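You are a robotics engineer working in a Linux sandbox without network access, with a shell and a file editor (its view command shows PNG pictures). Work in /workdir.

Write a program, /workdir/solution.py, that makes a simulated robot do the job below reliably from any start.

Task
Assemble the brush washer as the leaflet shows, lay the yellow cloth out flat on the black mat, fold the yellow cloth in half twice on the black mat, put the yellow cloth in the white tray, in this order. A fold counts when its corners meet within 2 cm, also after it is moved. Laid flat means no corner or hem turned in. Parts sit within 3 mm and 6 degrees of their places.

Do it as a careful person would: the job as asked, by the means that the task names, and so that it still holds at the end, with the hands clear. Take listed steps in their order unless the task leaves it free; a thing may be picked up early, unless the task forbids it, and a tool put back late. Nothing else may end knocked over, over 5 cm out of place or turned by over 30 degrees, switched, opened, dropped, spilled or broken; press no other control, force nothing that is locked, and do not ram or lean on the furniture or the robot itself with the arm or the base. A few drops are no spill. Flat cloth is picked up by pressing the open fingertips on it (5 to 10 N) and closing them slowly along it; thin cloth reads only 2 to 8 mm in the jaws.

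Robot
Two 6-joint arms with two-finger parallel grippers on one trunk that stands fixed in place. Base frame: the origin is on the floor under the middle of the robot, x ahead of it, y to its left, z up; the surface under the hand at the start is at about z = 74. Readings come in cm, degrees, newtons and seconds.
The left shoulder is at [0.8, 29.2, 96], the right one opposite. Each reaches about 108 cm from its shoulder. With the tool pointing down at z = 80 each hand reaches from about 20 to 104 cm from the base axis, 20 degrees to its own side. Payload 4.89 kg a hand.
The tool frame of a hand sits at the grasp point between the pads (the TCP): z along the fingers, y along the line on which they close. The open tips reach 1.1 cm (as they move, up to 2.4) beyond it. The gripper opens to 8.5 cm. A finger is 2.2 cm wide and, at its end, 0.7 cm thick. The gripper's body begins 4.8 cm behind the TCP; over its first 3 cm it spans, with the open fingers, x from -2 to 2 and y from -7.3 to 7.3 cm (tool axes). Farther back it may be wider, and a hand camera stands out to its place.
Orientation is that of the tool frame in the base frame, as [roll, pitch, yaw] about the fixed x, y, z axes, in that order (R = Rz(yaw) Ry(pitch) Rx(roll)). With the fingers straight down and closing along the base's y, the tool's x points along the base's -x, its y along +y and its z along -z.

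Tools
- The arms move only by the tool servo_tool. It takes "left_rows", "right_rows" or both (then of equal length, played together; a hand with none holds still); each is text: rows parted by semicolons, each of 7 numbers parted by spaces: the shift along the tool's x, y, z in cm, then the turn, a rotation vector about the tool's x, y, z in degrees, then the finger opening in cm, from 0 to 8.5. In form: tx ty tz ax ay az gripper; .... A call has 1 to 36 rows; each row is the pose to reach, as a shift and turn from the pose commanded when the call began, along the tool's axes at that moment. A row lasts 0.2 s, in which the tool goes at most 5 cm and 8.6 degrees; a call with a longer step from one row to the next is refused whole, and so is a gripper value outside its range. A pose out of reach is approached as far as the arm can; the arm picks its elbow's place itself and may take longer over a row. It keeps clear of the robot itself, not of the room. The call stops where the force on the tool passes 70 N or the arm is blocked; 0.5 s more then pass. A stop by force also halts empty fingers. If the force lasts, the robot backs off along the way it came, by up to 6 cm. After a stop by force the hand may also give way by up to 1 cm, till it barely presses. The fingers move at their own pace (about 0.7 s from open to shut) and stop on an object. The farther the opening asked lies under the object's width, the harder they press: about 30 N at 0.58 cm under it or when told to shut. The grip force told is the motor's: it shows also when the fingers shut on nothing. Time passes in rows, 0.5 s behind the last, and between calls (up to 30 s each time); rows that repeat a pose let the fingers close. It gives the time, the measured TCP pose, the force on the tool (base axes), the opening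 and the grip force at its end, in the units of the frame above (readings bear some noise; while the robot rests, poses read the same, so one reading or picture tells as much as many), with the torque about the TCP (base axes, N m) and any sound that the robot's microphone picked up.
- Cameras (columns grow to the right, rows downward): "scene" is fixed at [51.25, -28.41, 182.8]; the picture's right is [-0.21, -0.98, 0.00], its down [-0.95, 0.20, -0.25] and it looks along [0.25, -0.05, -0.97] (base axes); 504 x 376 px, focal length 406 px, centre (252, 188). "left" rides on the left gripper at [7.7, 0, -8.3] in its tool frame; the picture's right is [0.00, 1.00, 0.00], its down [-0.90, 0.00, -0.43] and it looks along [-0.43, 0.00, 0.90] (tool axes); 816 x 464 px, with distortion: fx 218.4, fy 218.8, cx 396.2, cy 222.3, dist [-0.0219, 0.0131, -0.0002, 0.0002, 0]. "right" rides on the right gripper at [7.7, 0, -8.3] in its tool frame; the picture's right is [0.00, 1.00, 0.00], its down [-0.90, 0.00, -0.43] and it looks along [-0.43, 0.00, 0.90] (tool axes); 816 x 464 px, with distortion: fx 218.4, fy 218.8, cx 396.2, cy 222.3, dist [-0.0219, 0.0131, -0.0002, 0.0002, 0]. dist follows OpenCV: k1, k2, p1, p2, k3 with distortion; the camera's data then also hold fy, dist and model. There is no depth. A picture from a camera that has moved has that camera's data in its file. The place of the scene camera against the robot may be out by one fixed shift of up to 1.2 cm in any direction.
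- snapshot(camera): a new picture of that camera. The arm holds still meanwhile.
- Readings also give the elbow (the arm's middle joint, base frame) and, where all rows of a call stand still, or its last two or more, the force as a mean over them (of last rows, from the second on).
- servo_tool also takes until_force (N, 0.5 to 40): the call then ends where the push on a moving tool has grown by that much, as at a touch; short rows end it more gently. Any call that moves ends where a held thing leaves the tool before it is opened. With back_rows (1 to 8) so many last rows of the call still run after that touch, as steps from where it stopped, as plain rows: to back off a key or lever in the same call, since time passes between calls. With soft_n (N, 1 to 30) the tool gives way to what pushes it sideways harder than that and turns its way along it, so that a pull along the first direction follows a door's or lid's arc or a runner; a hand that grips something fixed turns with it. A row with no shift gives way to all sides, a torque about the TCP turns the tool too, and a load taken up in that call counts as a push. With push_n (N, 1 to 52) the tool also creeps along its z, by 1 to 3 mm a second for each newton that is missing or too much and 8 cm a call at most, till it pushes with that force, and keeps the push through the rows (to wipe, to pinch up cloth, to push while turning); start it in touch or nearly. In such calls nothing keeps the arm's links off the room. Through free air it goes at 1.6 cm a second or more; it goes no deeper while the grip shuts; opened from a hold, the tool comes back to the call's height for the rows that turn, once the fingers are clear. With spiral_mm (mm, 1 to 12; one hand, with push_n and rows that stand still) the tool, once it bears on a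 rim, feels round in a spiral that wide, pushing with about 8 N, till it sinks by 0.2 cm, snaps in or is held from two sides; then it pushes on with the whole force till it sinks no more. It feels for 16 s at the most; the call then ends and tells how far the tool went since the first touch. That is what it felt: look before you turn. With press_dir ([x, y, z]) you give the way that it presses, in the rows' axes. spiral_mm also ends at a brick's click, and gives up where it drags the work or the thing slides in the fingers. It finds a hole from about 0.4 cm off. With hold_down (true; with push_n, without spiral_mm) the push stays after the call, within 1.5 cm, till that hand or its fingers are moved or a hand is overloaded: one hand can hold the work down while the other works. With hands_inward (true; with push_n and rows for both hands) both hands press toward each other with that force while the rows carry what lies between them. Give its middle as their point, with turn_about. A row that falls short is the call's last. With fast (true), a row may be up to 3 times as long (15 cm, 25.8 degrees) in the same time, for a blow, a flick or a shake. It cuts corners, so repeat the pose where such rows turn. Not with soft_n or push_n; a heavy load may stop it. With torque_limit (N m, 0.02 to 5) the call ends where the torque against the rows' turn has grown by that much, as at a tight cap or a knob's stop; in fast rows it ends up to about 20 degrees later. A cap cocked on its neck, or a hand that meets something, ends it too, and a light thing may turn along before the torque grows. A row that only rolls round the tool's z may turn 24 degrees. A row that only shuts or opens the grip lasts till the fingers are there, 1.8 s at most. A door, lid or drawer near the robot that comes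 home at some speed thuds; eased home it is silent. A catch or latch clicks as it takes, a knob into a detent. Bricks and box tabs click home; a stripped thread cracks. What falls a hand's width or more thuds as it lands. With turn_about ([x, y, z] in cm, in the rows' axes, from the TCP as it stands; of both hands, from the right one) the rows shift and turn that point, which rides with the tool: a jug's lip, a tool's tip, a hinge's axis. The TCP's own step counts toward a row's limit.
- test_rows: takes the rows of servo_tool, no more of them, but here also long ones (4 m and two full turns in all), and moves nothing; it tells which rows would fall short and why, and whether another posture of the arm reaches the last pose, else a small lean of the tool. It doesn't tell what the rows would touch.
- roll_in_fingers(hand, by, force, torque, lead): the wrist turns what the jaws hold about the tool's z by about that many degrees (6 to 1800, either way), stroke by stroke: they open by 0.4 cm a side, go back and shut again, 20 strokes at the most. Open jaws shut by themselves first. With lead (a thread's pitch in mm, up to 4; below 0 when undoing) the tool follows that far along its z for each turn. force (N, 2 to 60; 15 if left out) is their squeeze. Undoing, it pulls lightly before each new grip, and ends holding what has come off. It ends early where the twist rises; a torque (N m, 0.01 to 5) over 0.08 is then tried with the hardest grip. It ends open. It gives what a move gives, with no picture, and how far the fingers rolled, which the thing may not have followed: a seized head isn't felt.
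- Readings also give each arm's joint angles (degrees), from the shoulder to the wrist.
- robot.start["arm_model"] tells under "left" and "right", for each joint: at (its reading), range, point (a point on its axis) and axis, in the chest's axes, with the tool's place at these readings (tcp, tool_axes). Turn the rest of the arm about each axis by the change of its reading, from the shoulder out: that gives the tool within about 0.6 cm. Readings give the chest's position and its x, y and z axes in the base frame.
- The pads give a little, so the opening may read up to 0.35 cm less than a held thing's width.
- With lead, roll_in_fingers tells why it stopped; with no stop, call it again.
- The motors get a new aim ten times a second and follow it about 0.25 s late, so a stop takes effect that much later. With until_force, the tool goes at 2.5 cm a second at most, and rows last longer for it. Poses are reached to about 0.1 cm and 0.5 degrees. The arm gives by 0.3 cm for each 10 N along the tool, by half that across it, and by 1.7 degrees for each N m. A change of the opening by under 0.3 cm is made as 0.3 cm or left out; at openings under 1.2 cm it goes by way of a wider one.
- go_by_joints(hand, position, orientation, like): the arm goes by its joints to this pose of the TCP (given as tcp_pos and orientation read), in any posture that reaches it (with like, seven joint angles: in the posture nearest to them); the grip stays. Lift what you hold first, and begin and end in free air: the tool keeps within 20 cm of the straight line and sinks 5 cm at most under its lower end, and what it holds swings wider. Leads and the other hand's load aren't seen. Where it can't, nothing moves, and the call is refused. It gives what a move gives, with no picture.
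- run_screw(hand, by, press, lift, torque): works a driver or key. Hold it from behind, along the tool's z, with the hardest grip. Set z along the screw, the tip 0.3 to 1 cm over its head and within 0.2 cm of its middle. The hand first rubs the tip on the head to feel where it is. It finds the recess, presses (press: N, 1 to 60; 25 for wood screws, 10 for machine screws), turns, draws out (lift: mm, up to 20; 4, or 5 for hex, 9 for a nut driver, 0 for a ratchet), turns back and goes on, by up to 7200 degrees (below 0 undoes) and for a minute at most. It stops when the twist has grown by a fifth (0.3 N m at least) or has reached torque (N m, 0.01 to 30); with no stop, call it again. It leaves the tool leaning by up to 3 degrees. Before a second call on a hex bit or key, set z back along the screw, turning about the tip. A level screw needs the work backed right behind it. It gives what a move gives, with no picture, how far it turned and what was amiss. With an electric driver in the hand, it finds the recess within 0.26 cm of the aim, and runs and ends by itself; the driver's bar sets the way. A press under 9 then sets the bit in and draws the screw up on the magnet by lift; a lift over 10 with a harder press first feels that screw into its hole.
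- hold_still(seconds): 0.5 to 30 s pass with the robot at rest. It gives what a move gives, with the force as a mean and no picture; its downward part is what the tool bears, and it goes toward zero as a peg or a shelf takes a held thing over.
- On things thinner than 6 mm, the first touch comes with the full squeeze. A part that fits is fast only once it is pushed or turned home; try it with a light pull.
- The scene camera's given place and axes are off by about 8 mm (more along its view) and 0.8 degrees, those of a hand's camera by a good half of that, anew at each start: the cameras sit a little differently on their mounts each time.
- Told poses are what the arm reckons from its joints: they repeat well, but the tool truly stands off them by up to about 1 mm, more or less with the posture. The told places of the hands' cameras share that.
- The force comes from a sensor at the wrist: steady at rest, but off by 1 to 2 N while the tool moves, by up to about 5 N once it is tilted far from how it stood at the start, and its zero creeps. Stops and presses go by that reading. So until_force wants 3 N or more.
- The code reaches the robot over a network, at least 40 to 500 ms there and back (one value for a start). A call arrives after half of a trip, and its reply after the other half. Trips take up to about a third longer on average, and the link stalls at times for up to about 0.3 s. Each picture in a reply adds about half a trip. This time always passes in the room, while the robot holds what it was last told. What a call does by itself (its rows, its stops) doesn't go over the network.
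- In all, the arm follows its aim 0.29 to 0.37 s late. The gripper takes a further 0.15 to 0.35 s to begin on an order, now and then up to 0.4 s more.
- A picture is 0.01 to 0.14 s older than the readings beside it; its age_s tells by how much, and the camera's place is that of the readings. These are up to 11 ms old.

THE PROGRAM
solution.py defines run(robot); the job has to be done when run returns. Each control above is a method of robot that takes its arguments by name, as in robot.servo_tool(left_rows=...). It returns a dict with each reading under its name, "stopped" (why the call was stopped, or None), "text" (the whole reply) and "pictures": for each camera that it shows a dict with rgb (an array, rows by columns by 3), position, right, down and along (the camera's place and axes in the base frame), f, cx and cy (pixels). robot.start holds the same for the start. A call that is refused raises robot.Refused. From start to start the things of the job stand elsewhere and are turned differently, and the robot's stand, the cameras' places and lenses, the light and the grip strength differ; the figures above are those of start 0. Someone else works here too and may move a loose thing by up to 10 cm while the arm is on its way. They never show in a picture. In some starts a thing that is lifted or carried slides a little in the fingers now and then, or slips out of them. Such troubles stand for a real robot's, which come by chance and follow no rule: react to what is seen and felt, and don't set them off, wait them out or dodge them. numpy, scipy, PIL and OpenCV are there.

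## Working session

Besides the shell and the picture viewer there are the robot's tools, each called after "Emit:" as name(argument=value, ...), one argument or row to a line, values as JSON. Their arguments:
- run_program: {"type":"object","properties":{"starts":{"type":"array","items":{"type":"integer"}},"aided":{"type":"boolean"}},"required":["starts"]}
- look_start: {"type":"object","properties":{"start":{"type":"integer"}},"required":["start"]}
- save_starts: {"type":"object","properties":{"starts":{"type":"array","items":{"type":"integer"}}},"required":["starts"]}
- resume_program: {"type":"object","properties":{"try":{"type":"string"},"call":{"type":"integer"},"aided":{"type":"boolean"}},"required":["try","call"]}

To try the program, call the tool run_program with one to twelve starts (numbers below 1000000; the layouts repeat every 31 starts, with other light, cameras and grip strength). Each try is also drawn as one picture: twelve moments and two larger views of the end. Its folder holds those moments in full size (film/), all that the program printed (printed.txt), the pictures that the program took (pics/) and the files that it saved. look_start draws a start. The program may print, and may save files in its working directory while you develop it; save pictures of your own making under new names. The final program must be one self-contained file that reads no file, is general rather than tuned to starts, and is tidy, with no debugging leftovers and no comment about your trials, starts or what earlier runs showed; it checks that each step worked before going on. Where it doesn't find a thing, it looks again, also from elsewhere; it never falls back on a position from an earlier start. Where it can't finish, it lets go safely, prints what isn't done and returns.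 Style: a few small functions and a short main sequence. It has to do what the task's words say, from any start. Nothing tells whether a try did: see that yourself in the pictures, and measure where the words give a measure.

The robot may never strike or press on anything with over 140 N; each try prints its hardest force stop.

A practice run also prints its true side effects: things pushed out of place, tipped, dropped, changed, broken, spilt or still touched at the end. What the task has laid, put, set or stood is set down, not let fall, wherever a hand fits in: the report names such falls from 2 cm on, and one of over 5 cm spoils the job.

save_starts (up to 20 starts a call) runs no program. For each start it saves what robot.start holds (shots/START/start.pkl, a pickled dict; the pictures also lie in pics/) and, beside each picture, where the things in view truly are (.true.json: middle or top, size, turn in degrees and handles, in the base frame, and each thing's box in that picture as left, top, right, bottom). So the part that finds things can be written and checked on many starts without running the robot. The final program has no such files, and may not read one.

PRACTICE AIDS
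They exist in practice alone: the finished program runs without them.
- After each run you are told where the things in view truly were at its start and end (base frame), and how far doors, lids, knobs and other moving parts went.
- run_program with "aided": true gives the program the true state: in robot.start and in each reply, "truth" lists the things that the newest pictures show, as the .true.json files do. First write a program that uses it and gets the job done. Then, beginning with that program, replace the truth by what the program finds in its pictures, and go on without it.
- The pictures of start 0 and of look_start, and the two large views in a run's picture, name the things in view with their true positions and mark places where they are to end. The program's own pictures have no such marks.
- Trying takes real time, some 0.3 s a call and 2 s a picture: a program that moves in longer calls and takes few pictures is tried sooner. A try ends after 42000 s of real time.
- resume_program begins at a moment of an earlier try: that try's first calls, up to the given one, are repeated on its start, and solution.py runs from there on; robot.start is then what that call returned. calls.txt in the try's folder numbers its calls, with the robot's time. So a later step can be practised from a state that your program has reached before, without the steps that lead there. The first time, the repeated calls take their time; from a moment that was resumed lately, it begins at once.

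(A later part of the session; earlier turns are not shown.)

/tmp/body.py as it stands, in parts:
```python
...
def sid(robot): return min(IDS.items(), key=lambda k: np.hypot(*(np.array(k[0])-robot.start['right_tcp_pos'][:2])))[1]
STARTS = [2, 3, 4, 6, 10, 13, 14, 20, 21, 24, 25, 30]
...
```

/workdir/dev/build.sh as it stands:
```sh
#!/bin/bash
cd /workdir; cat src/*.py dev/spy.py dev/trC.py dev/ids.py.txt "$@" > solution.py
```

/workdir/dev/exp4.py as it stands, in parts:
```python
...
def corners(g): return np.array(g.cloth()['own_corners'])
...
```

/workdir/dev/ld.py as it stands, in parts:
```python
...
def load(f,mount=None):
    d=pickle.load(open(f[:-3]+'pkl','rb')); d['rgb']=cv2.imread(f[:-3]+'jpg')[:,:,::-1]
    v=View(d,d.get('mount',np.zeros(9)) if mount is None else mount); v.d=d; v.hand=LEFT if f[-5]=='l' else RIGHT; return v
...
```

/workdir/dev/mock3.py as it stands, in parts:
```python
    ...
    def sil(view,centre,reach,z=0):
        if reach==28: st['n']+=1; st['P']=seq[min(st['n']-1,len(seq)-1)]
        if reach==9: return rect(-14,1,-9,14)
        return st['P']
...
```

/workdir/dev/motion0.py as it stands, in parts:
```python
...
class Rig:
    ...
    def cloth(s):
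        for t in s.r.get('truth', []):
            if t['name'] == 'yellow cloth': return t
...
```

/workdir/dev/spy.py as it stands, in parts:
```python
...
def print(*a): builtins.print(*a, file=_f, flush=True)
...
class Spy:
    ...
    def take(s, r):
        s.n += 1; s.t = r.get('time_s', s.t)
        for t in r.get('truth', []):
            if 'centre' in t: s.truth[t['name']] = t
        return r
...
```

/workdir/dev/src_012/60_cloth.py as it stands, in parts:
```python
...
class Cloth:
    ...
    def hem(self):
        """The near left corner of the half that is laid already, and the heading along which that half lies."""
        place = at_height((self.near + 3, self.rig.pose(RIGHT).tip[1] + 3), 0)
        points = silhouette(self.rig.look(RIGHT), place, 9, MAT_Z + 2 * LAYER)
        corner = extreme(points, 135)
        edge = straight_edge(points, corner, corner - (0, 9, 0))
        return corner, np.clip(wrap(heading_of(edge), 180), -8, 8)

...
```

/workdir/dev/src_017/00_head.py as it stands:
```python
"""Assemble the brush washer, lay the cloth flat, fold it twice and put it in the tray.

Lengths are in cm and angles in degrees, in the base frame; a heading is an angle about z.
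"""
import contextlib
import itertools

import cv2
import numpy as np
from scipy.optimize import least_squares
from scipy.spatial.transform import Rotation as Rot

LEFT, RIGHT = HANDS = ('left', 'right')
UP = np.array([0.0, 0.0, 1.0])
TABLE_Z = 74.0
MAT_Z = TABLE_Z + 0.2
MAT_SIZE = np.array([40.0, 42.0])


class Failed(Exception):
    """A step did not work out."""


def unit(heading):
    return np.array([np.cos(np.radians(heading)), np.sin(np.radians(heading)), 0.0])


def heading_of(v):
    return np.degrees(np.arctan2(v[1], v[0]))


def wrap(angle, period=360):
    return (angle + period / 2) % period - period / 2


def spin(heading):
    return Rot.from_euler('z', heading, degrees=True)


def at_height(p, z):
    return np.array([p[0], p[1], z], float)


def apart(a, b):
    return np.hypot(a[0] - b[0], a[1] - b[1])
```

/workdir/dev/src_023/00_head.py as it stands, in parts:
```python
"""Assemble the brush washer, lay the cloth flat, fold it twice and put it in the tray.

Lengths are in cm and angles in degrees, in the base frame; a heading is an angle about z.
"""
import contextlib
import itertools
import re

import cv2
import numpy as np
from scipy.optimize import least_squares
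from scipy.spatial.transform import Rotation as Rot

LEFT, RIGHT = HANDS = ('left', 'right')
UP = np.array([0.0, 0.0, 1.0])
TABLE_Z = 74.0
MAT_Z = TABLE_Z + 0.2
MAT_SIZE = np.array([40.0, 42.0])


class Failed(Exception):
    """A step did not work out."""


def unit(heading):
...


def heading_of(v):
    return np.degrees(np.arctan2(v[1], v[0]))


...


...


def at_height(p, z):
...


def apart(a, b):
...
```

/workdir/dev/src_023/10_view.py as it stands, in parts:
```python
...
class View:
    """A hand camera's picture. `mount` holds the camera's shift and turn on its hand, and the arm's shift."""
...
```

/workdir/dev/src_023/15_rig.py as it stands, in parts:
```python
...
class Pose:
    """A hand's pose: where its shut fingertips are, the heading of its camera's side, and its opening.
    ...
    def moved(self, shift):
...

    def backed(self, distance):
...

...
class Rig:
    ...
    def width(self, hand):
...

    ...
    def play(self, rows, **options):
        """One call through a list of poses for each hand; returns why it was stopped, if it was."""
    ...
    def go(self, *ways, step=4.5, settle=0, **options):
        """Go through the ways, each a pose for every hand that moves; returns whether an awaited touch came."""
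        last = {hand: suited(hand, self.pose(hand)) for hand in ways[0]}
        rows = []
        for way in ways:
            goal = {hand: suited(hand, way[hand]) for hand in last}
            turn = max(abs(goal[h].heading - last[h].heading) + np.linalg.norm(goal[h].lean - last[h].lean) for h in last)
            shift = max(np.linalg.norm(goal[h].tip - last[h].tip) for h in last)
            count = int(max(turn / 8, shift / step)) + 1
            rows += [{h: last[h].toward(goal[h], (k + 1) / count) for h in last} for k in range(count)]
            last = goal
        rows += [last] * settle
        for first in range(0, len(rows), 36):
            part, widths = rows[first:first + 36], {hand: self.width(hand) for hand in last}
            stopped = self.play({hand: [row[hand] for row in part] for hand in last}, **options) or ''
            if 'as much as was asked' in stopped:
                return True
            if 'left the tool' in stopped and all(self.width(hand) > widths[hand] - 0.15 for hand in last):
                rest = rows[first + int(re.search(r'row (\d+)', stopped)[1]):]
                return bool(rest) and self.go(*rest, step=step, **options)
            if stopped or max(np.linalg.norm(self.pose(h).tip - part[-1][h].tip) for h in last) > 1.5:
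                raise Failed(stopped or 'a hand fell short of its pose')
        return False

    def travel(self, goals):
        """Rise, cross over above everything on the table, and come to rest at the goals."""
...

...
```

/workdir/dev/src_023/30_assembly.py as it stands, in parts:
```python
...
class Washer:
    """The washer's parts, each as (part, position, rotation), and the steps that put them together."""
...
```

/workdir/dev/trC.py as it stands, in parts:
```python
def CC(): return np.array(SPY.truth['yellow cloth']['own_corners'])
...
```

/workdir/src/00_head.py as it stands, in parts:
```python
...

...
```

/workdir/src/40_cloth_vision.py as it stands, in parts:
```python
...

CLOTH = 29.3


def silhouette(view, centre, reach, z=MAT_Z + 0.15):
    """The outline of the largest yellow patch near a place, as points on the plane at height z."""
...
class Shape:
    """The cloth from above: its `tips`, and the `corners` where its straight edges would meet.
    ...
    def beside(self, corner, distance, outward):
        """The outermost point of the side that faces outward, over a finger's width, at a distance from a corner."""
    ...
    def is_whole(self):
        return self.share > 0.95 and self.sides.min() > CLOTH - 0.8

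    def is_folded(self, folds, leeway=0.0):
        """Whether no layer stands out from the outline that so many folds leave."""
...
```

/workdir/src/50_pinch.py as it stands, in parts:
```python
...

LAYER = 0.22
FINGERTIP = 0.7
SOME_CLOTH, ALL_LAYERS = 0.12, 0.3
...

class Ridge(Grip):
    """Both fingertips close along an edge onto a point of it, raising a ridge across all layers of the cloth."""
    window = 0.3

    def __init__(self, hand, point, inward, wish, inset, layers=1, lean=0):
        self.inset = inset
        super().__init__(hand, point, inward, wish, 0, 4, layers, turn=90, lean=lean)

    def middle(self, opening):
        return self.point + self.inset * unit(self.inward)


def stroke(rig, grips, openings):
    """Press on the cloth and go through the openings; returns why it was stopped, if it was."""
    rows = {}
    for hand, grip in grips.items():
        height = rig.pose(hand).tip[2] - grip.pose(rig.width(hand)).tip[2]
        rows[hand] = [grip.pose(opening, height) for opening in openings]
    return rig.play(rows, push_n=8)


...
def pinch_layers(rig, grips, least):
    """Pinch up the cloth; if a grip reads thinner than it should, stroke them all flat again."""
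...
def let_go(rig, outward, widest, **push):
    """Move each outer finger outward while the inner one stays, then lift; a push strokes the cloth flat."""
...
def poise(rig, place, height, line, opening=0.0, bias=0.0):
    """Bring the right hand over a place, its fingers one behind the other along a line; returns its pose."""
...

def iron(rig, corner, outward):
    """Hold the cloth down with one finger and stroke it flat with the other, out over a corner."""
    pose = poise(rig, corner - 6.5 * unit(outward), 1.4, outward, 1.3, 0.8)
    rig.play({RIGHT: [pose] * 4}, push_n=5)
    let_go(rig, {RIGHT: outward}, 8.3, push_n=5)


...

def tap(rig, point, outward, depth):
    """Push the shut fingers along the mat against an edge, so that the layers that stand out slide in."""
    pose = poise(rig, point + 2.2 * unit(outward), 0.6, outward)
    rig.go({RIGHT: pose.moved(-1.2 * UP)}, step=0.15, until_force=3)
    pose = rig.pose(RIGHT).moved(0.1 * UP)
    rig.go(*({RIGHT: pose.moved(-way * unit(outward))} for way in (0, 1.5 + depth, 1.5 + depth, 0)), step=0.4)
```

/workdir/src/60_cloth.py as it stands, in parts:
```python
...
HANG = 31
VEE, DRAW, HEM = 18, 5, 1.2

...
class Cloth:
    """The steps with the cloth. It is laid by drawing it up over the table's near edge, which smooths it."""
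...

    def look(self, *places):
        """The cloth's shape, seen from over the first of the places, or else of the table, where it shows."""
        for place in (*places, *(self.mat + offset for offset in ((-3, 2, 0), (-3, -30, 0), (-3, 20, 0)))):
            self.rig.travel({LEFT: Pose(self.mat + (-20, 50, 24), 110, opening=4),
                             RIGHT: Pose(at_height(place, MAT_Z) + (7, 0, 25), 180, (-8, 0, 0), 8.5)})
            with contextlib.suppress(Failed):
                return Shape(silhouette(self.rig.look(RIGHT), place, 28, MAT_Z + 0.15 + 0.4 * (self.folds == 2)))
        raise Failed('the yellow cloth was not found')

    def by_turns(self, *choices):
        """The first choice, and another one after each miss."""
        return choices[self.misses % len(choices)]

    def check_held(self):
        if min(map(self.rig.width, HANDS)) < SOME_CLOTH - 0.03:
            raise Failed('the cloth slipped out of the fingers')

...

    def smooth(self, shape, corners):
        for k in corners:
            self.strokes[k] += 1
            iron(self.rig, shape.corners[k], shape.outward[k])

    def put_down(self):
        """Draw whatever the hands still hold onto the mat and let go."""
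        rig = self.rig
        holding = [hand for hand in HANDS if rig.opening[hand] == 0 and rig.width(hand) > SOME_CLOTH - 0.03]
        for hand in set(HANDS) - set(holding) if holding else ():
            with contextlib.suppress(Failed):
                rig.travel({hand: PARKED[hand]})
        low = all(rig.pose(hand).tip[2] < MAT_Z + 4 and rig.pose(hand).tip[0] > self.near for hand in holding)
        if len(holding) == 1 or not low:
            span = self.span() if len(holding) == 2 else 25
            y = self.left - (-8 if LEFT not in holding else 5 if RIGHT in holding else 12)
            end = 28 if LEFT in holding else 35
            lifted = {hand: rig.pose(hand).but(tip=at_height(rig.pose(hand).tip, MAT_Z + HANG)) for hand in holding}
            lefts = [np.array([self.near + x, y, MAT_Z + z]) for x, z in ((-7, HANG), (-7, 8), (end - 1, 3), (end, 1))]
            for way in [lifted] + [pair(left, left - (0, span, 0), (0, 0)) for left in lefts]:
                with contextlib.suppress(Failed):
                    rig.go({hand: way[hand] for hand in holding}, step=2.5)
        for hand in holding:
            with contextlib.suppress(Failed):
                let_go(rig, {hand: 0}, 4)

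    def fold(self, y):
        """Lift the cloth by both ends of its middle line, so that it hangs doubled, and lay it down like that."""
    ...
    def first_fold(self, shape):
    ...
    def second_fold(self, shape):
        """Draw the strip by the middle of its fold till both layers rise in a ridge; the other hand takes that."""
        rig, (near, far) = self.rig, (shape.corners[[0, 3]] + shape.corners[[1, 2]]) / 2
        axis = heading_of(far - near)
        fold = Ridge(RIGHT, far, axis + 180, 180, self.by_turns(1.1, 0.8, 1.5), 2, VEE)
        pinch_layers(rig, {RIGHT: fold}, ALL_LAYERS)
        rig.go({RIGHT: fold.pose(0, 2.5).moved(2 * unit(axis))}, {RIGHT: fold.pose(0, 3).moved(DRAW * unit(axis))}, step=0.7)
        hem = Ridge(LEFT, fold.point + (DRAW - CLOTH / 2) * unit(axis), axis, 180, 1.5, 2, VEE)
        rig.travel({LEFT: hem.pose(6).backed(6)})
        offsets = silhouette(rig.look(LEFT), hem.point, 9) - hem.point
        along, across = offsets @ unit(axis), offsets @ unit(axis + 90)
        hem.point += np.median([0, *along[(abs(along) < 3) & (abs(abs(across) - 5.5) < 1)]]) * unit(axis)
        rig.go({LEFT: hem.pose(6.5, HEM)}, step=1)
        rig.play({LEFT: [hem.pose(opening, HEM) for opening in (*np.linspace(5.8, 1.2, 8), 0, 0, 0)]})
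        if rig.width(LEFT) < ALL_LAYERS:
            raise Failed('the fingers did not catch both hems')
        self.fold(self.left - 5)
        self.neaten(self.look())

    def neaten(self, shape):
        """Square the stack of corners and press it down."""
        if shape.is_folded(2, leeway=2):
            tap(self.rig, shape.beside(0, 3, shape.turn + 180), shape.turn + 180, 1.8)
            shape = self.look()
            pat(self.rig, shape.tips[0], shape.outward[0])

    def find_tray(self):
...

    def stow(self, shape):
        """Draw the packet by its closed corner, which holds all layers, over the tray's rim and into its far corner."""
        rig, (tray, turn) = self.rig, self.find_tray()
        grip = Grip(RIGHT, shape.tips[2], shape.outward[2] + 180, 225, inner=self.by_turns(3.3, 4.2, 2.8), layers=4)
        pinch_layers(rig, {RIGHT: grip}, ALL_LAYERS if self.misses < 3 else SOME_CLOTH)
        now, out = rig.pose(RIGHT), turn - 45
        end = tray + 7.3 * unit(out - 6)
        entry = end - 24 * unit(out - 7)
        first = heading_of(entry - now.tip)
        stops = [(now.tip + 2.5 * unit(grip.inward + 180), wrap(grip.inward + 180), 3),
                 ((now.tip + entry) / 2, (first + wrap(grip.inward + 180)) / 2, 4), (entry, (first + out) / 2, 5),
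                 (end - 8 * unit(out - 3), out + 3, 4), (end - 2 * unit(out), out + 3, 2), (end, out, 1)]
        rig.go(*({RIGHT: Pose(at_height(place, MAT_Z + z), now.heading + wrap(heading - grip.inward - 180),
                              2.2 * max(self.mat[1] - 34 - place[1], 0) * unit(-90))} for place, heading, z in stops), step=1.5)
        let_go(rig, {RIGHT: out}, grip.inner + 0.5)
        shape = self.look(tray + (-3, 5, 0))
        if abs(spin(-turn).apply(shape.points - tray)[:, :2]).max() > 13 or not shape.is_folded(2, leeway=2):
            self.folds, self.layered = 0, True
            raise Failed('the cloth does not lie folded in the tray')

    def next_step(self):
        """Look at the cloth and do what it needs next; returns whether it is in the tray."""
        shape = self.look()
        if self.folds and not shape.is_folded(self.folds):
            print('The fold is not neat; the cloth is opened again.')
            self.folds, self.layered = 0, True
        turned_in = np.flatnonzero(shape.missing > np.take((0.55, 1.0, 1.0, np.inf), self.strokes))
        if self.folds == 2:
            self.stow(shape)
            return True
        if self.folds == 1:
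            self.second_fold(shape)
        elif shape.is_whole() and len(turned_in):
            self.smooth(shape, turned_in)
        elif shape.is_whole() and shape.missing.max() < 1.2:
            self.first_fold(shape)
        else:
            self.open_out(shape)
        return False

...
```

View /workdir/viz/a.png

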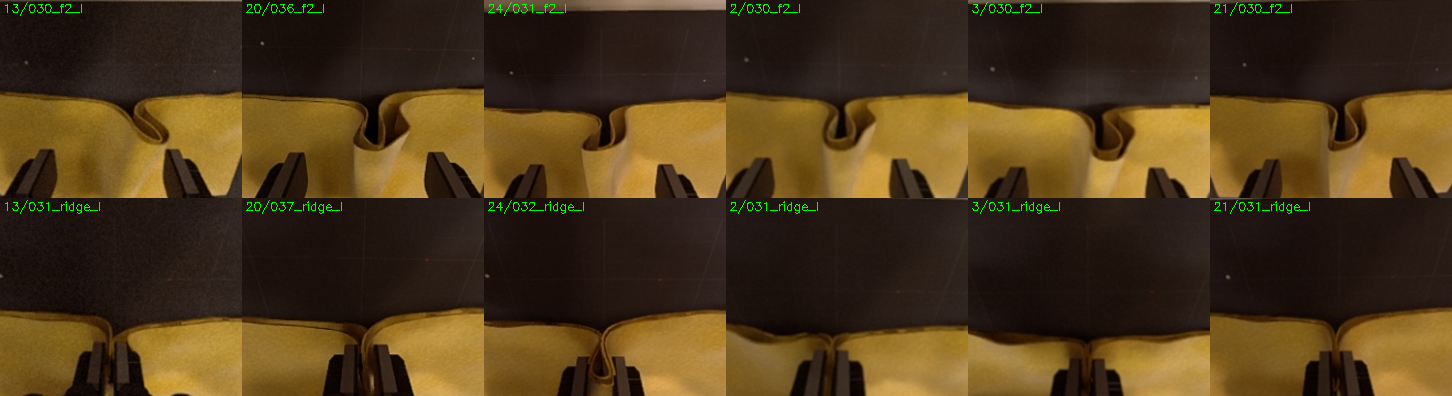

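```bash
cd /workdir; cp -r src dev/src_028; cat > dev/sub.py <<'E'
def sub(f, a, b):
    f = [g for g in __import__('glob').glob('/workdir/src/%s*.py' % f)][0]
    s = open(f).read(); assert s.count(a) == 1, (f, a, s.count(a)); open(f, 'w').write(s.replace(a, b))
def between(f, a, z, b):
    f = [g for g in __import__('glob').glob('/workdir/src/%s*.py' % f)][0]
    s = open(f).read(); assert s.count(a) == 1, (f, a, s.count(a)); i = s.index(a); j = s.index(z, i) if z else len(s); open(f, 'w').write(s[:i] + b + s[j:])
E
python3 - <<'P'
exec(open('/workdir/dev/sub.py').read())
sub('15', "all(self.width(hand) > widths[hand] - 0.15 for hand in last):", "all(self.width(h) > min(widths[h] - 0.15, last[h].opening + 0.25) - 0.6 * (last[h].opening > 7) for h in last):")
sub('15', "all(self.width(h) > min(widths[h] - 0.15, last[h].opening + 0.25) - 0.6 * (last[h].opening > 7) for h in last):", "all(self.width(h) > min(widths[h] - 0.15, 7) for h in last):")
sub('40', "self.sides.min() > CLOTH - 0.8", "self.sides.min() > CLOTH - 1.3")
between('50', "class Ridge(Grip):", "def stroke", '''class Edge(Grip):
    """A grip that is set on an edge instead of a corner."""
    window = 0.3


class Ridge(Edge):
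    """Both fingertips close along an edge onto a point of it, raising a ridge across all layers of the cloth."""

    def __init__(self, hand, point, inward, wish, inset, layers=1, lean=0):
        self.inset = inset
        super().__init__(hand, point, inward, wish, 0, 4, layers, turn=90, lean=lean)

    def middle(self, opening):
        return self.point + self.inset * unit(self.inward)


''')
between('50', "def iron(", "def tap(", '''def iron(rig, start, outward):
    """Hold the cloth down with one finger and stroke it flat with the other, which is set a little higher."""
    pose = poise(rig, start, 1.4, outward, 1.3, 2.6)
    rig.play({RIGHT: [pose] * 4}, push_n=5)
    let_go(rig, {RIGHT: outward}, 8.3, push_n=5)


def pat(rig, place, outward, draw=0.0):
    """Press the cloth down; drawing it inward then unrolls a corner that is turned under."""
    pose = poise(rig, place, 2.8, outward)
    rig.play({RIGHT: [pose] * 12 + [pose.moved(-way * unit(outward)) for way in np.linspace(0, draw, 8)]}, push_n=5)
    rig.go({RIGHT: rig.pose(RIGHT).moved(4 * UP)}, step=1)


''')
between('60', "    def look(self", "    def by_turns", '''    def look(self, *places):
        """The cloth's shape, seen from over the first of the places, or else of the table, where it shows."""
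        for place in (*places, *(self.mat + offset for offset in ((-3, 2, 0), (-3, -30, 0), (-3, 20, 0)))):
            with contextlib.suppress(Failed):
                shape = self.look_over(place)
                low, high = shape.points.min(0), shape.points.max(0)
                cut_off = high[0] > place[0] + 17 or max(high[1] - place[1], place[1] - low[1]) > 27
                return self.look_over((low + high) / 2 + (1, 0, 0)) if cut_off else shape
        raise Failed('the yellow cloth was not found')

    def look_over(self, place):
        self.rig.travel({LEFT: Pose(self.mat + (-20, 50, 24), 110, opening=4),
                         RIGHT: Pose(at_height(place, MAT_Z) + (7, 0, 25), 180, (-8, 0, 0), 8.5)})
        return Shape(silhouette(self.rig.look(RIGHT), place, 28, MAT_Z + 0.15 + 0.4 * (self.folds == 2)))

''')
between('60', "    def smooth(", "    def put_down", '''    def smooth(self, shape, corners):
        """Iron corners that are turned in; one that stays so may be turned under, and is drawn out."""
        for k in corners:
            inward, missing = -unit(shape.outward[k]), shape.missing[k]
            self.strokes[k] += 1
            if self.strokes[k] % 2:
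                iron(self.rig, shape.corners[k] + np.clip(2 * missing + 2.5, 6.5, 12) * inward, shape.outward[k])
            else:
                pat(self.rig, shape.corners[k] + (missing + 0.8) * inward, shape.outward[k], missing + 0.5)

''')
sub('60', "VEE, DRAW, HEM = 18, 5, 1.2", "VEE, SLACK, LIFT, HEM = 18, 4, 2, 0.5\nSTOW = (4.4, {})")
between('60', "        rig.go({RIGHT: fold.pose(0, 2.5)", "        rig.go({LEFT: hem.pose(6.5, HEM)}", '''        hem = Ridge(LEFT, near + 2.5 * unit(axis), axis, 180, 1.5, 2, VEE)
        rig.go({RIGHT: fold.pose(0, LIFT).moved(unit(axis))}, step=0.7)
        rig.travel({LEFT: hem.pose(6).backed(6)})
        for draw in np.arange(1.5, 5.1, 0.5):
            rig.go({RIGHT: fold.pose(0, LIFT).moved(draw * unit(axis))}, settle=1)
            edge, slack = hem_of(rig.look(LEFT), hem.point, axis)
            if slack > SLACK:
                break
        hem.point = edge
''')
sub('60', "        if rig.width(LEFT) < ALL_LAYERS:", "        if rig.width(LEFT) < ALL_LAYERS:")
sub('60', "pat(self.rig, shape.tips[0], shape.outward[0])", "pat(self.rig, shape.tips[0] - 1.4 * unit(shape.outward[0]), shape.outward[0])")
sub('60', "shape.turn + 180, 1.8)", "shape.turn + 180, 2.0)")
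between('60', "    def stow(", "        shape = self.look(tray", '''    def stow(self, shape):
        """Gather the closed end of the second fold, which holds all layers, and tow the packet into the tray."""
        rig, (tray, turn) = self.rig, self.find_tray()
        grip = Edge(RIGHT, shape.beside(2, 1, shape.turn - 90), shape.turn + 90, 180, inner=STOW[0], layers=4)
        pinch_layers(rig, {RIGHT: grip}, ALL_LAYERS if self.misses < 2 else SOME_CLOTH)
        now, middle, ways = rig.pose(RIGHT), shape.corners.mean(0), []
        first = heading_of(now.tip - middle)
        last = first - shape.turn + turn - 90
        end = tray + apart(now.tip, middle) * unit(last)
        frame = np.array([now.tip, now.tip + 12 * unit(first), end - 30 * unit(last - 5), end])
        for t in np.linspace(0, 1, 25)[1:]:
            place = np.array([(1 - t) ** 3, 3 * t * (1 - t) ** 2, 3 * t ** 2 * (1 - t), t ** 3]) @ frame
            heading = heading_of(place - middle)
            middle = place - 7 * unit(heading)
            z = MAT_Z + np.interp(apart(place, end), (0, 2, 8, 20, 40), (1.2, 2, 4, 5, 3))
            lean = 2.2 * max(self.mat[1] - 34 - place[1], 0) * unit(-90)
            ways.append({RIGHT: Pose(at_height(place, z), now.heading + heading - first, lean)})
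        rig.go(*ways, step=2)
        let_go(rig, {RIGHT: grip.inward + 180 + heading - first}, grip.inner + 0.5, **STOW[1])
''')
between('60', "        turned_in = np.flatnonzero", "            self.first_fold(shape)", '''        turned_in = np.flatnonzero(shape.missing > np.take((0.55, 1.25, 1.25, 1.25, 1.25, np.inf), self.strokes))
        if self.folds == 2:
            self.stow(shape)
            return True
        if self.folds == 1:
            self.second_fold(shape)
        elif shape.share > 0.9 and len(turned_in):
            self.smooth(shape, turned_in)
        elif shape.is_whole() and shape.missing.max() < 1.5:
''')
open('/workdir/src/40_cloth_vision.py', 'a').write('''

def hem_of(view, point, axis):
    """For a strip that has a ridge along an axis: where its hems cross the axis, and how much length the ridge takes."""
    offsets = silhouette(view, point, 19, MAT_Z + 2 * LAYER) - point
    along, across = offsets @ unit(axis), offsets @ unit(axis + 90)
    hems = np.median([0, *along[(along < 3) & (abs(abs(across) - 5.5) < 1)]])
    ends = across[abs(along - hems - 3.5) < 0.5]
    return point + hems * unit(axis), CLOTH - (np.ptp(ends) if len(ends) else 0)
''')
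sub('50', "LAYER = 0.22\n", "")
sub('40', "CLOTH = 29.3\n", "CLOTH, LAYER = 29.3, 0.22\n")
P
cat > /tmp/t.py <<'E'
import glob,pickle,cv2,numpy as np
exec(''.join(open('/workdir/src/'+f).read() for f in ('00_head.py','10_view.py','40_cloth_vision.py')))
for s in (2,3,4,6,13,20,21,24,25,30):
  for f in glob.glob('/workdir/runs/028_start%d/*f2_l.pkl'%s):
    d=pickle.load(open(f,'rb')); d['rgb']=cv2.imread(f[:-3]+'jpg')[:,:,::-1]; C=np.array(d['cloth']['own_corners'])
    p=at_height(d['tip']+[0.35,0,0],MAT_Z); e,sl=hem_of(View(d,d['mount']),p,0); print(s,(e-p).round(1),'slack %.1f true %.1f'%(sl,CLOTH-np.ptp(C[:,1])), (C[:,0]-e[0]).round(1))
E
python3 /tmp/t.py
```

```text
2 [-0.7  0.   0. ] slack 6.1 true 7.0 [-0.6 -0.2 -0.4  0.4]
3 [-0.3  0.   0. ] slack 5.9 true 7.5 [-0.4 -1.  -0.9  0.5]
4 [-0.8  0.   0. ] slack 5.6 true 6.9 [-0.3 -0.4 -0.6 -0.2]
6 [-0.8  0.   0. ] slack 5.9 true 7.3 [-0.3  0.  -0.4  0.5]
13 [-0.7  0.   0. ] slack 6.3 true 7.1 [-0.2 -0.2 -0.6  0.6]
20 [-0.2  0.   0. ] slack 5.8 true 6.9 [-1.3  0.1 -0.4 -0.9]
21 [-1.  0.  0.] slack 5.9 true 7.7 [-0.5 -0.2 -0.2  0.4]
24 [-0.  0.  0.] slack 5.5 true 7.1 [-1.7 -0.5 -0.9 -0.5]
25 [-0.8  0.   0. ] slack 5.6 true 7.8 [-0.5  0.1 -0.5  0. ]
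30 [-0.7  0.   0. ] slack 6.7 true 8.0 [-0.5 -0.4 -0.4 -0. ]
```

```bash
cd /workdir; cat > dev/expH.py <<'E'
_hem_of = hem_of
def hem_of(view, point, axis):
    e, s = _hem_of(view, point, axis); builtins.print('(%.1f/%.1f)' % (s, CLOTH - np.ptp(CC()[:, 1])), end='', file=_f); return e, s
_neaten = Cloth.neaten
def neaten(c, shape):
    global CAP
    if not shape.is_folded(2, leeway=.4): CAP = 0
    else: _neaten(c, shape)
Cloth.neaten = neaten
_next = Cloth.next_step
def next_step(c):
    if SPY.t > CAP: print('CAPPED'); return True
    return _next(c)
Cloth.next_step = next_step
_run = run
def run(robot):
    global SPY, SLACK, LIFT, STOW, CAP; SPY = Spy(robot); k = STARTS.index(sid(robot))
    SLACK, LIFT, STOW, CAP = (2.2, 3.6)[k % 2], (0.9, 1.6)[k // 2 % 2], ((4.4, {}), (3.0, {}), (4.4, dict(push_n=5)))[k % 3], 380
    print('SLACK', SLACK, LIFT, STOW)
    Washer.assemble = lambda w: 0
    try: _run(SPY)
    except Exception: print('CRASH', traceback.format_exc()[-400:])
E
dev/build.sh dev/expH.py; sed -i 's/if reach==9: return rect(-14,1,-9,14)/if reach==19: return rect(-15,0,-10,16)/' dev/mock3.py; PK=3 python3 dev/mock3.py 2 14 3 13 30 23 >/dev/null 2>&1; grep '==\|!!\|Trying\|CRASH\|time\|Error' /tmp/mock/log.txt | head -30; sed -n 1,200p dev/mock2.py | grep -n '!!' | cut -c1-220
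```

```text
== start 2
KeyError: 'tilt'
time 352
== start 14
KeyError: 'tilt'
time 352
== start 3
KeyError: 'tilt'
time 359
== start 13
KeyError: 'tilt'
time 344
== start 30
KeyError: 'tilt'
time 325
== start 23
31:            if bad: S.print('!!',h,bad,s.p[h].round(1),'t',round(s.t))
```

```bash
cd /workdir; grep -B6 -m1 'KeyError' /tmp/mock/log.txt | cut -c1-160; sed -n 22,32p dev/mock2.py | cut -c1-260; tail -12 solution.py | cut -c1-150; cat dev/ids.py.txt | cut -c1-200 | head -4
```

```text
#101 tap moved x[0. 0. 0. 0.] y[0. 0. 0. 0.] tipz -0.50
#102 t291 look open 0.28 share 0.26 z [0.1 0.1 0.1 0.2]
#105 t301 pat 
#106 t304 look open 0.28 share 0.26 z [0.1 0.1 0.1 0.2]
trace error find_tray yaw'], thing[0].symmetry), t['tilt'])
                                                                                                                                       ~^^^^^^^^
KeyError: 'tilt'
            A=np.array([[float(x) for x in r.split()] for r in kw[h+'_rows'].split(';')]); assert len(A)<=36
            p0,R0=s.p[h],s.R[h]; bad=set()
            for a in A:
                p=p0+R0.apply(a[:3]); R=R0*Rot.from_rotvec(a[3:6],degrees=True); k=3 if kw.get('fast') else 1
                assert np.linalg.norm(p-s.p[h])<=5.001*k and (s.R[h].inv()*R).magnitude()<=np.radians(8.6*k) and 0<=a[6]<=8.5,(h,a)
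                e,ro,_=S.arm_at(h,S.Pose.of(p,R,0))
                if e>81.3: bad.add('stretch%.1f@%s'%(e,p.round()))
                if abs(ro)>173 or abs(ro-s.roll.get(h,ro))>90: bad.add('roll')
                s.p[h],s.R[h],s.w[h],s.roll[h]=p,R,a[6],ro
            if bad: S.print('!!',h,bad,s.p[h].round(1),'t',round(s.t))
        s.t+=0.2*len(A)+0.8; return s.rep()
def next_step(c):
    if SPY.t > CAP: print('CAPPED'); return True
    return _next(c)
Cloth.next_step = next_step
_run = run
def run(robot):
    global SPY, SLACK, LIFT, STOW, CAP; SPY = Spy(robot); k = STARTS.index(sid(robot))
    SLACK, LIFT, STOW, CAP = (2.2, 3.6)[k % 2], (0.9, 1.6)[k // 2 % 2], ((4.4, {}), (3.0, {}), (4.4, dict(push_n=5)))[k % 3], 380
    print('SLACK', SLACK, LIFT, STOW)
    Washer.assemble = lambda w: 0
    try: _run(SPY)
    except Exception: print('CRASH', traceback.format_exc()[-400:])
IDS = {(55.55, -46.67): 0, (54.51, -36.67): 1, (50.33, -39.41): 2, (47.46, -45.64): 3, (56.71, -42.7): 4, (50.77, -34.02): 5, (55.85, -49.9): 6, (51.98, -31.47): 7, (46.14, -41.3): 8, (45.78, -39.68):
def sid(robot): return min(IDS.items(), key=lambda k: np.hypot(*(np.array(k[0])-robot.start['right_tcp_pos'][:2])))[1]
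STARTS = [2, 3, 4, 6, 10, 13, 14, 20, 21, 24, 25, 30]
```

```bash
cd /workdir; python3 -m py_compile solution.py && echo ok
```

```text
ok
```

Emit:
run_program(
  starts=[2,3,4,6,10,13,14,20,21,24,25,30],
  aided=true,
)

```text
start 2: the program ran to its end; ended at 365 s after 153 calls; force stops 0; side effects: none; picture: runs/029_start2/film.png
truly, at the start (base frame, cm): brush washer base middle [77.4, -1.0, 75.1], turned 80.0 degrees; rinsing tank middle [97.3, 5.1, 76.2], turned -111.0 degrees; scrubbing plate middle [90.2, -3.6, 76.9], turned -139.0 degrees; notched brush rest middle [63.1, 2.0, 76.0], turned 159.0 degrees; yellow cloth middle [76.8, -36.0, 76.1], its own corners [[78.8, -34.5, 74.3], [85.7, -38.9, 74.3], [68.5, -42.4, 74.3], [68.2, -25.2, 74.4]], 28% lying open; black mat top [78.8, -32.7, 74.2], turned -90.0 degrees; white tray top [81.1, -69.1, 74.4], turned -96.0 degrees
truly, at the end (base frame, cm): brush washer base middle [77.4, -1.0, 75.1], turned 80.0 degrees; rinsing tank middle [97.3, 5.1, 76.2], turned -111.0 degrees; scrubbing plate middle [90.2, -3.6, 76.9], turned -139.0 degrees; notched brush rest middle [63.1, 2.0, 76.0], turned 159.0 degrees; yellow cloth middle [81.5, -68.8, 75.1], its own corners [[87.5, -61.1, 74.7], [87.4, -61.5, 75.7], [87.1, -61.2, 75.7], [87.2, -60.9, 74.7]], 24% lying open; black mat top [78.8, -32.7, 74.2], turned -90.0 degrees; white tray top [81.1, -69.1, 74.4], turned -96.0 degrees; white tray middle [81.1, -69.1, 75.0], turned -96.0 degrees

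start 3: the program ran to its end; ended at 359 s after 184 calls; force stops 0; side effects: none; picture: runs/029_start3/film.png
truly, at the start (base frame, cm): brush washer base middle [79.3, -4.2, 75.1], turned 172.0 degrees; rinsing tank middle [77.7, 6.8, 76.2], turned 46.0 degrees; scrubbing plate middle [96.3, -2.1, 76.9], turned -111.0 degrees; notched brush rest middle [63.7, -6.1, 76.0], turned 18.0 degrees; yellow cloth middle [75.8, -39.8, 75.8], its own corners [[77.2, -36.4, 74.3], [82.3, -41.8, 74.3], [69.0, -48.9, 74.3], [64.2, -30.6, 74.3]], 29% lying open; black mat top [78.8, -32.7, 74.2], turned -90.0 degrees; white tray top [77.0, -70.5, 74.4], turned -90.0 degrees
truly, at the end (base frame, cm): brush washer base middle [79.3, -4.2, 75.1], turned 172.0 degrees; rinsing tank middle [77.7, 6.8, 76.2], turned 46.0 degrees; scrubbing plate middle [96.3, -2.1, 76.9], turned -111.0 degrees; notched brush rest middle [63.7, -6.1, 76.0], turned 18.0 degrees; yellow cloth middle [76.9, -70.2, 74.9], its own corners [[83.5, -62.4, 74.7], [81.3, -62.8, 76.1], [81.8, -61.9, 74.7], [83.3, -61.9, 74.6]], 26% lying open; black mat top [78.8, -32.7, 74.2], turned -90.0 degrees; white tray top [77.0, -70.5, 74.4], turned -90.0 degrees; white tray middle [77.0, -70.5, 75.0], turned -90.0 degrees

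start 4: the program ran to its end; ended at 389 s after 165 calls; force stops 0; side effects: none; picture: runs/029_start4/film.png
truly, at the start (base frame, cm): brush washer base middle [95.9, -5.4, 75.1], turned 36.0 degrees; rinsing tank middle [74.0, -1.4, 76.2], turned 67.0 degrees; scrubbing plate middle [89.9, 7.4, 76.9], turned -108.0 degrees; notched brush rest middle [61.6, 4.5, 76.0], turned 134.0 degrees; yellow cloth middle [77.4, -35.5, 75.9], its own corners [[77.7, -32.4, 74.3], [82.9, -37.8, 74.3], [68.5, -41.6, 74.3], [68.2, -24.4, 74.4]], 31% lying open; black mat top [78.8, -32.7, 74.2], turned -90.0 degrees; white tray top [81.1, -68.4, 74.4], turned -83.0 degrees; sepia wash bottle cap middle [76.2, 82.3, 82.2], turned -89.0 degrees; grey paint bottle cap middle [74.1, 85.5, 84.5], turned -84.0 degrees; sepia wash bottle middle [76.2, 82.3, 79.4], turned -89.0 degrees; thin dark resin sliver middle [65.3, 86.7, 76.1], turned -60.0 degrees; grey paint bottle middle [74.1, 85.5, 80.5], turned -84.0 degrees; green paintbrush middle [58.5, 89.8, 76.3], turned -62.0 degrees; black paint bottle cap middle [71.5, 91.9, 82.3], turned 94.0 degrees; black paint bottle middle [71.5, 91.9, 79.4], turned 94.0 degrees; yellow flat paintbrush middle [76.7, 87.1, 76.5], turned 156.0 degrees
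truly, at the end (base frame, cm): brush washer base middle [95.9, -5.4, 75.1], turned 36.0 degrees; rinsing tank middle [74.0, -1.4, 76.2], turned 67.0 degrees; scrubbing plate middle [89.9, 7.4, 76.9], turned -108.0 degrees; notched brush rest middle [61.6, 4.5, 76.0], turned 134.0 degrees; yellow cloth middle [80.8, -68.4, 74.8], its own corners [[86.4, -60.3, 74.7], [86.3, -61.3, 76.3], [86.0, -60.2, 75.2], [85.8, -60.1, 74.7]], 26% lying open; black mat top [78.8, -32.7, 74.2], turned -90.0 degrees; white tray top [81.1, -68.4, 74.4], turned -83.0 degrees; white tray middle [81.1, -68.4, 75.0], turned -83.0 degrees

start 6: the program ran to its end; ended at 326 s after 147 calls; force stops 0; side effects: none; picture: runs/029_start6/film.png
truly, at the start (base frame, cm): brush washer base middle [78.7, 4.7, 75.1], turned 57.0 degrees; rinsing tank middle [72.9, -10.4, 76.3], turned -130.0 degrees; scrubbing plate middle [65.7, 0.1, 76.9], turned -42.0 degrees; notched brush rest middle [94.6, -1.1, 76.0], turned 25.0 degrees; yellow cloth middle [75.8, -28.9, 76.0], its own corners [[78.2, -25.5, 74.3], [81.0, -32.3, 74.3], [66.4, -36.9, 74.3], [67.7, -15.9, 74.5]], 36% lying open; black mat top [78.8, -32.7, 74.2], turned -90.0 degrees; white tray top [78.5, -69.9, 74.4], turned -84.0 degrees; white tray middle [78.5, -69.9, 75.0], turned -84.0 degrees
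truly, at the end (base frame, cm): brush washer base middle [78.7, 4.7, 75.1], turned 57.0 degrees; rinsing tank middle [73.7, -9.6, 76.3], turned -122.0 degrees; scrubbing plate middle [65.7, 0.1, 76.9], turned -42.0 degrees; notched brush rest middle [94.6, -1.1, 76.0], turned 25.0 degrees; yellow cloth middle [78.7, -70.2, 74.8], its own corners [[85.1, -62.5, 74.5], [83.9, -62.7, 76.0], [83.9, -62.0, 75.4], [84.5, -62.1, 74.7]], 27% lying open; black mat top [78.8, -32.7, 74.2], turned -90.0 degrees; white tray top [78.5, -69.9, 74.4], turned -84.0 degrees; white tray middle [78.5, -69.9, 75.0], turned -84.0 degrees

start 10: the program ran to its end; ended at 400 s after 177 calls; force stops 0; side effects: none; picture: runs/029_start10/film.png
truly, at the start (base frame, cm): brush washer base middle [65.8, -6.0, 75.1], turned 90.0 degrees; rinsing tank middle [83.0, -2.3, 76.2], turned -106.0 degrees; scrubbing plate middle [95.2, 4.9, 76.9], turned -68.0 degrees; notched brush rest middle [75.8, 8.2, 76.0], turned 83.0 degrees; yellow cloth middle [77.4, -27.8, 76.1], its own corners [[77.7, -25.7, 74.3], [85.7, -29.8, 74.3], [71.3, -37.2, 74.3], [67.0, -18.4, 74.3]], 31% lying open; black mat top [78.8, -32.7, 74.2], turned -90.0 degrees; white tray top [82.2, -67.7, 74.4], turned -87.0 degrees; white tray middle [82.2, -67.7, 75.0], turned -87.0 degrees
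truly, at the end (base frame, cm): brush washer base middle [65.8, -6.0, 75.1], turned 90.0 degrees; rinsing tank middle [83.0, -2.3, 76.2], turned -106.0 degrees; scrubbing plate middle [95.2, 4.9, 76.9], turned -68.0 degrees; notched brush rest middle [75.8, 8.2, 76.0], turned 83.0 degrees; yellow cloth middle [73.0, -20.4, 75.0], its own corners [[61.1, -22.6, 74.4], [84.4, -20.2, 75.7], [83.4, -21.0, 76.3], [78.8, -22.1, 75.8]], 32% lying open; black mat top [78.8, -32.7, 74.2], turned -90.0 degrees; white tray top [82.2, -67.7, 74.4], turned -87.0 degrees; white tray middle [82.2, -67.7, 75.0], turned -87.0 degrees

start 13: the program ran to its end; ended at 339 s after 150 calls; force stops 0; side effects: none; picture: runs/029_start13/film.png
truly, at the start (base frame, cm): brush washer base middle [71.6, 2.9, 75.1], turned 167.0 degrees; rinsing tank middle [95.8, 2.1, 76.2], turned -77.0 degrees; scrubbing plate middle [79.7, -6.2, 76.9], turned -69.0 degrees; notched brush rest middle [83.2, 1.7, 76.0], turned -48.0 degrees; yellow cloth middle [77.7, -30.5, 75.8], its own corners [[77.1, -28.9, 74.3], [84.1, -30.0, 74.3], [72.6, -41.5, 74.3], [65.3, -22.8, 74.3]], 33% lying open; black mat top [78.8, -32.7, 74.2], turned -90.0 degrees; white tray top [73.1, -67.8, 74.4], turned -82.0 degrees; white tray middle [73.1, -67.8, 75.0], turned -82.0 degrees
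truly, at the end (base frame, cm): brush washer base middle [71.6, 2.9, 75.1], turned 167.0 degrees; rinsing tank middle [95.8, 2.1, 76.2], turned -77.0 degrees; scrubbing plate middle [79.7, -6.2, 76.9], turned -69.0 degrees; notched brush rest middle [83.2, 1.7, 76.0], turned -48.0 degrees; yellow cloth middle [73.0, -67.7, 74.7], its own corners [[79.2, -59.9, 74.5], [78.8, -60.9, 76.3], [78.7, -59.7, 75.4], [78.7, -59.8, 74.6]], 26% lying open; black mat top [78.8, -32.7, 74.2], turned -90.0 degrees; white tray top [73.1, -67.8, 74.4], turned -82.0 degrees; white tray middle [73.1, -67.8, 75.0], turned -82.0 degrees

start 14: the program ran to its end; ended at 348 s after 165 calls; force stops 0; side effects: none; picture: runs/029_start14/film.png
truly, at the start (base frame, cm): brush washer base middle [65.7, -6.8, 75.1], turned 150.0 degrees; rinsing tank middle [89.3, -8.2, 76.2], turned -153.0 degrees; scrubbing plate middle [80.8, -13.7, 76.9], turned 180.0 degrees; notched brush rest middle [91.4, 0.2, 76.0], turned 134.0 degrees; yellow cloth middle [81.9, -36.6, 75.6], its own corners [[83.5, -34.8, 74.3], [87.0, -41.1, 74.3], [71.2, -40.3, 74.3], [75.9, -23.7, 74.4]], 29% lying open; black mat top [78.8, -37.7, 74.2], turned -90.0 degrees; white tray top [72.1, -73.2, 74.4], turned -90.0 degrees
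truly, at the end (base frame, cm): brush washer base middle [65.7, -6.8, 75.1], turned 150.0 degrees; rinsing tank middle [89.3, -8.2, 76.2], turned -153.0 degrees; scrubbing plate middle [80.8, -13.7, 76.9], turned 180.0 degrees; notched brush rest middle [91.4, 0.2, 76.0], turned 134.0 degrees; yellow cloth middle [72.3, -72.8, 74.8], its own corners [[79.2, -65.7, 74.6], [79.0, -66.5, 76.1], [78.4, -65.4, 75.9], [78.1, -65.1, 74.5]], 26% lying open; black mat top [78.8, -37.7, 74.2], turned -90.0 degrees; white tray top [72.1, -73.2, 74.4], turned -90.0 degrees; white tray middle [72.1, -73.2, 75.0], turned -90.0 degrees

start 20: the program ran to its end; ended at 354 s after 160 calls; force stops 0; side effects: none; picture: runs/029_start20/film.png
truly, at the start (base frame, cm): brush washer base middle [66.7, -9.2, 75.2], turned -75.0 degrees; rinsing tank middle [65.3, 4.6, 76.2], turned -132.0 degrees; scrubbing plate middle [94.7, -1.1, 76.9], turned 76.0 degrees; notched brush rest middle [85.7, 4.9, 76.0], turned 149.0 degrees; yellow cloth middle [82.8, -37.5, 76.3], its own corners [[82.5, -33.9, 74.3], [89.5, -36.7, 74.3], [77.6, -48.2, 74.3], [70.1, -30.7, 74.5]], 31% lying open; black mat top [78.8, -32.7, 74.2], turned -90.0 degrees; white tray top [80.7, -66.8, 74.4], turned -92.0 degrees
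truly, at the end (base frame, cm): brush washer base middle [66.7, -9.2, 75.2], turned -74.0 degrees; rinsing tank middle [65.3, 4.6, 76.2], turned -132.0 degrees; scrubbing plate middle [94.7, -1.1, 76.9], turned 76.0 degrees; notched brush rest middle [85.7, 4.9, 76.0], turned 149.0 degrees; yellow cloth middle [79.9, -66.0, 74.8], its own corners [[85.8, -57.9, 74.9], [84.6, -58.0, 76.0], [84.5, -57.8, 75.3], [85.2, -57.7, 74.8]], 26% lying open; black mat top [78.8, -32.7, 74.2], turned -90.0 degrees; white tray top [80.7, -66.8, 74.4], turned -92.0 degrees; white tray middle [80.7, -66.8, 75.0], turned -92.0 degrees

start 21: the program ran to its end; ended at 442 s after 185 calls; force stops 0; side effects: none; picture: runs/029_start21/film.png
truly, at the start (base frame, cm): brush washer base middle [81.4, -2.9, 75.1], turned -48.0 degrees; rinsing tank middle [76.4, 10.6, 76.2], turned -136.0 degrees; scrubbing plate middle [96.4, 3.6, 76.9], turned 142.0 degrees; notched brush rest middle [67.8, 6.1, 76.0], turned 63.0 degrees; yellow cloth middle [80.6, -29.9, 75.9], its own corners [[80.0, -26.3, 74.3], [86.4, -29.6, 74.3], [75.0, -39.9, 74.3], [67.1, -23.5, 74.3]], 33% lying open; black mat top [78.8, -32.7, 74.2], turned -90.0 degrees; white tray top [79.6, -68.9, 74.4], turned -76.0 degrees; white tray middle [79.6, -68.9, 75.0], turned -76.0 degrees
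truly, at the end (base frame, cm): brush washer base middle [81.4, -2.9, 75.1], turned -48.0 degrees; rinsing tank middle [76.4, 10.6, 76.2], turned -136.0 degrees; scrubbing plate middle [96.4, 3.6, 76.9], turned 142.0 degrees; notched brush rest middle [67.8, 6.1, 76.0], turned 63.0 degrees; yellow cloth middle [75.6, -27.4, 74.5], its own corners [[90.7, -15.9, 76.2], [62.9, -12.5, 74.6], [59.7, -35.6, 74.3], [85.6, -30.7, 74.3]], 78% lying open; black mat top [78.8, -32.7, 74.2], turned -90.0 degrees; white tray top [79.6, -68.9, 74.4], turned -76.0 degrees; white tray middle [79.6, -68.9, 75.0], turned -76.0 degrees

start 24: the program ran to its end; ended at 297 s after 148 calls; force stops 0; side effects: none; picture: runs/029_start24/film.png
truly, at the start (base frame, cm): brush washer base middle [62.8, -8.1, 75.1], turned -179.0 degrees; rinsing tank middle [79.1, -2.5, 76.2], turned -82.0 degrees; scrubbing plate middle [69.9, 11.1, 76.9], turned 108.0 degrees; notched brush rest middle [69.4, 0.4, 76.0], turned 97.0 degrees; yellow cloth middle [79.3, -35.6, 76.0], its own corners [[78.9, -32.8, 74.6], [84.4, -36.6, 74.3], [73.1, -44.7, 74.3], [66.3, -28.5, 74.4]], 33% lying open; black mat top [78.8, -32.7, 74.2], turned -90.0 degrees; white tray top [81.8, -70.2, 74.4], turned -83.0 degrees; white tray middle [81.8, -70.2, 75.0], turned -83.0 degrees
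truly, at the end (base frame, cm): brush washer base middle [62.8, -8.1, 75.1], turned -179.0 degrees; rinsing tank middle [79.1, -2.5, 76.2], turned -82.0 degrees; scrubbing plate middle [69.9, 11.1, 76.9], turned 108.0 degrees; notched brush rest middle [69.4, 0.4, 76.0], turned 97.0 degrees; yellow cloth middle [82.4, -71.2, 74.8], its own corners [[88.7, -63.9, 74.5], [88.6, -64.3, 76.1], [88.4, -63.3, 75.2], [88.3, -63.4, 74.5]], 26% lying open; black mat top [78.8, -32.7, 74.2], turned -90.0 degrees; white tray top [81.8, -70.2, 74.4], turned -83.0 degrees; white tray middle [81.8, -70.2, 75.0], turned -83.0 degrees

start 25: the program ran to its end; ended at 417 s after 192 calls; force stops 0; side effects: none; picture: runs/029_start25/film.png
truly, at the start (base frame, cm): brush washer base middle [92.8, 1.1, 75.1], turned -14.0 degrees; rinsing tank middle [79.9, -7.9, 76.2], turned -124.0 degrees; scrubbing plate middle [76.5, 3.7, 76.9], turned 176.0 degrees; notched brush rest middle [63.2, 10.2, 76.0], turned -126.0 degrees; yellow cloth middle [80.5, -28.7, 76.0], its own corners [[79.8, -28.2, 74.3], [86.4, -30.3, 74.3], [75.7, -38.8, 74.3], [67.7, -22.2, 74.4]], 31% lying open; black mat top [78.8, -32.7, 74.2], turned -90.0 degrees; white tray top [79.3, -70.5, 74.4], turned -93.0 degrees
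truly, at the end (base frame, cm): brush washer base middle [92.8, 1.1, 75.1], turned -14.0 degrees; rinsing tank middle [79.9, -7.9, 76.2], turned -124.0 degrees; scrubbing plate middle [76.5, 3.7, 76.9], turned 176.0 degrees; notched brush rest middle [63.2, 10.2, 76.0], turned -126.0 degrees; yellow cloth middle [68.5, -21.8, 74.6], its own corners [[60.7, -15.7, 74.3], [63.2, -13.9, 74.8], [63.3, -13.7, 74.3], [61.6, -15.4, 75.2]], 27% lying open; black mat top [78.8, -32.7, 74.2], turned -90.0 degrees; white tray top [79.3, -70.5, 74.4], turned -93.0 degrees; white tray middle [79.3, -70.5, 75.0], turned -93.0 degrees

start 30: the program ran to its end; ended at 365 s after 184 calls; force stops 0; side effects: none; picture: runs/029_start30/film.png
truly, at the start (base frame, cm): brush washer base middle [78.3, -6.8, 75.1], turned -92.0 degrees; rinsing tank middle [98.0, 2.1, 76.2], turned 46.0 degrees; scrubbing plate middle [76.1, 4.2, 76.9], turned -57.0 degrees; notched brush rest middle [90.2, -10.4, 76.0], turned 21.0 degrees; yellow cloth middle [82.6, -39.1, 76.1], its own corners [[84.7, -37.3, 74.3], [88.0, -43.2, 74.3], [73.0, -41.4, 74.3], [73.9, -27.8, 74.4]], 26% lying open; black mat top [78.8, -37.7, 74.2], turned -90.0 degrees; white tray top [77.1, -74.4, 74.4], turned -104.0 degrees
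truly, at the end (base frame, cm): brush washer base middle [78.3, -6.8, 75.1], turned -92.0 degrees; rinsing tank middle [98.0, 2.1, 76.2], turned 46.0 degrees; scrubbing plate middle [76.1, 4.2, 76.9], turned -57.0 degrees; notched brush rest middle [90.2, -10.4, 76.0], turned 21.0 degrees; yellow cloth middle [67.6, -29.0, 74.7], its own corners [[56.0, -29.7, 74.8], [56.1, -30.0, 74.2], [64.4, -18.3, 74.3], [64.2, -20.1, 74.7]], 33% lying open; black mat top [78.8, -37.7, 74.2], turned -90.0 degrees; white tray top [77.1, -74.4, 74.4], turned -104.0 degrees; white tray middle [77.1, -74.4, 75.0], turned -104.0 degrees
```

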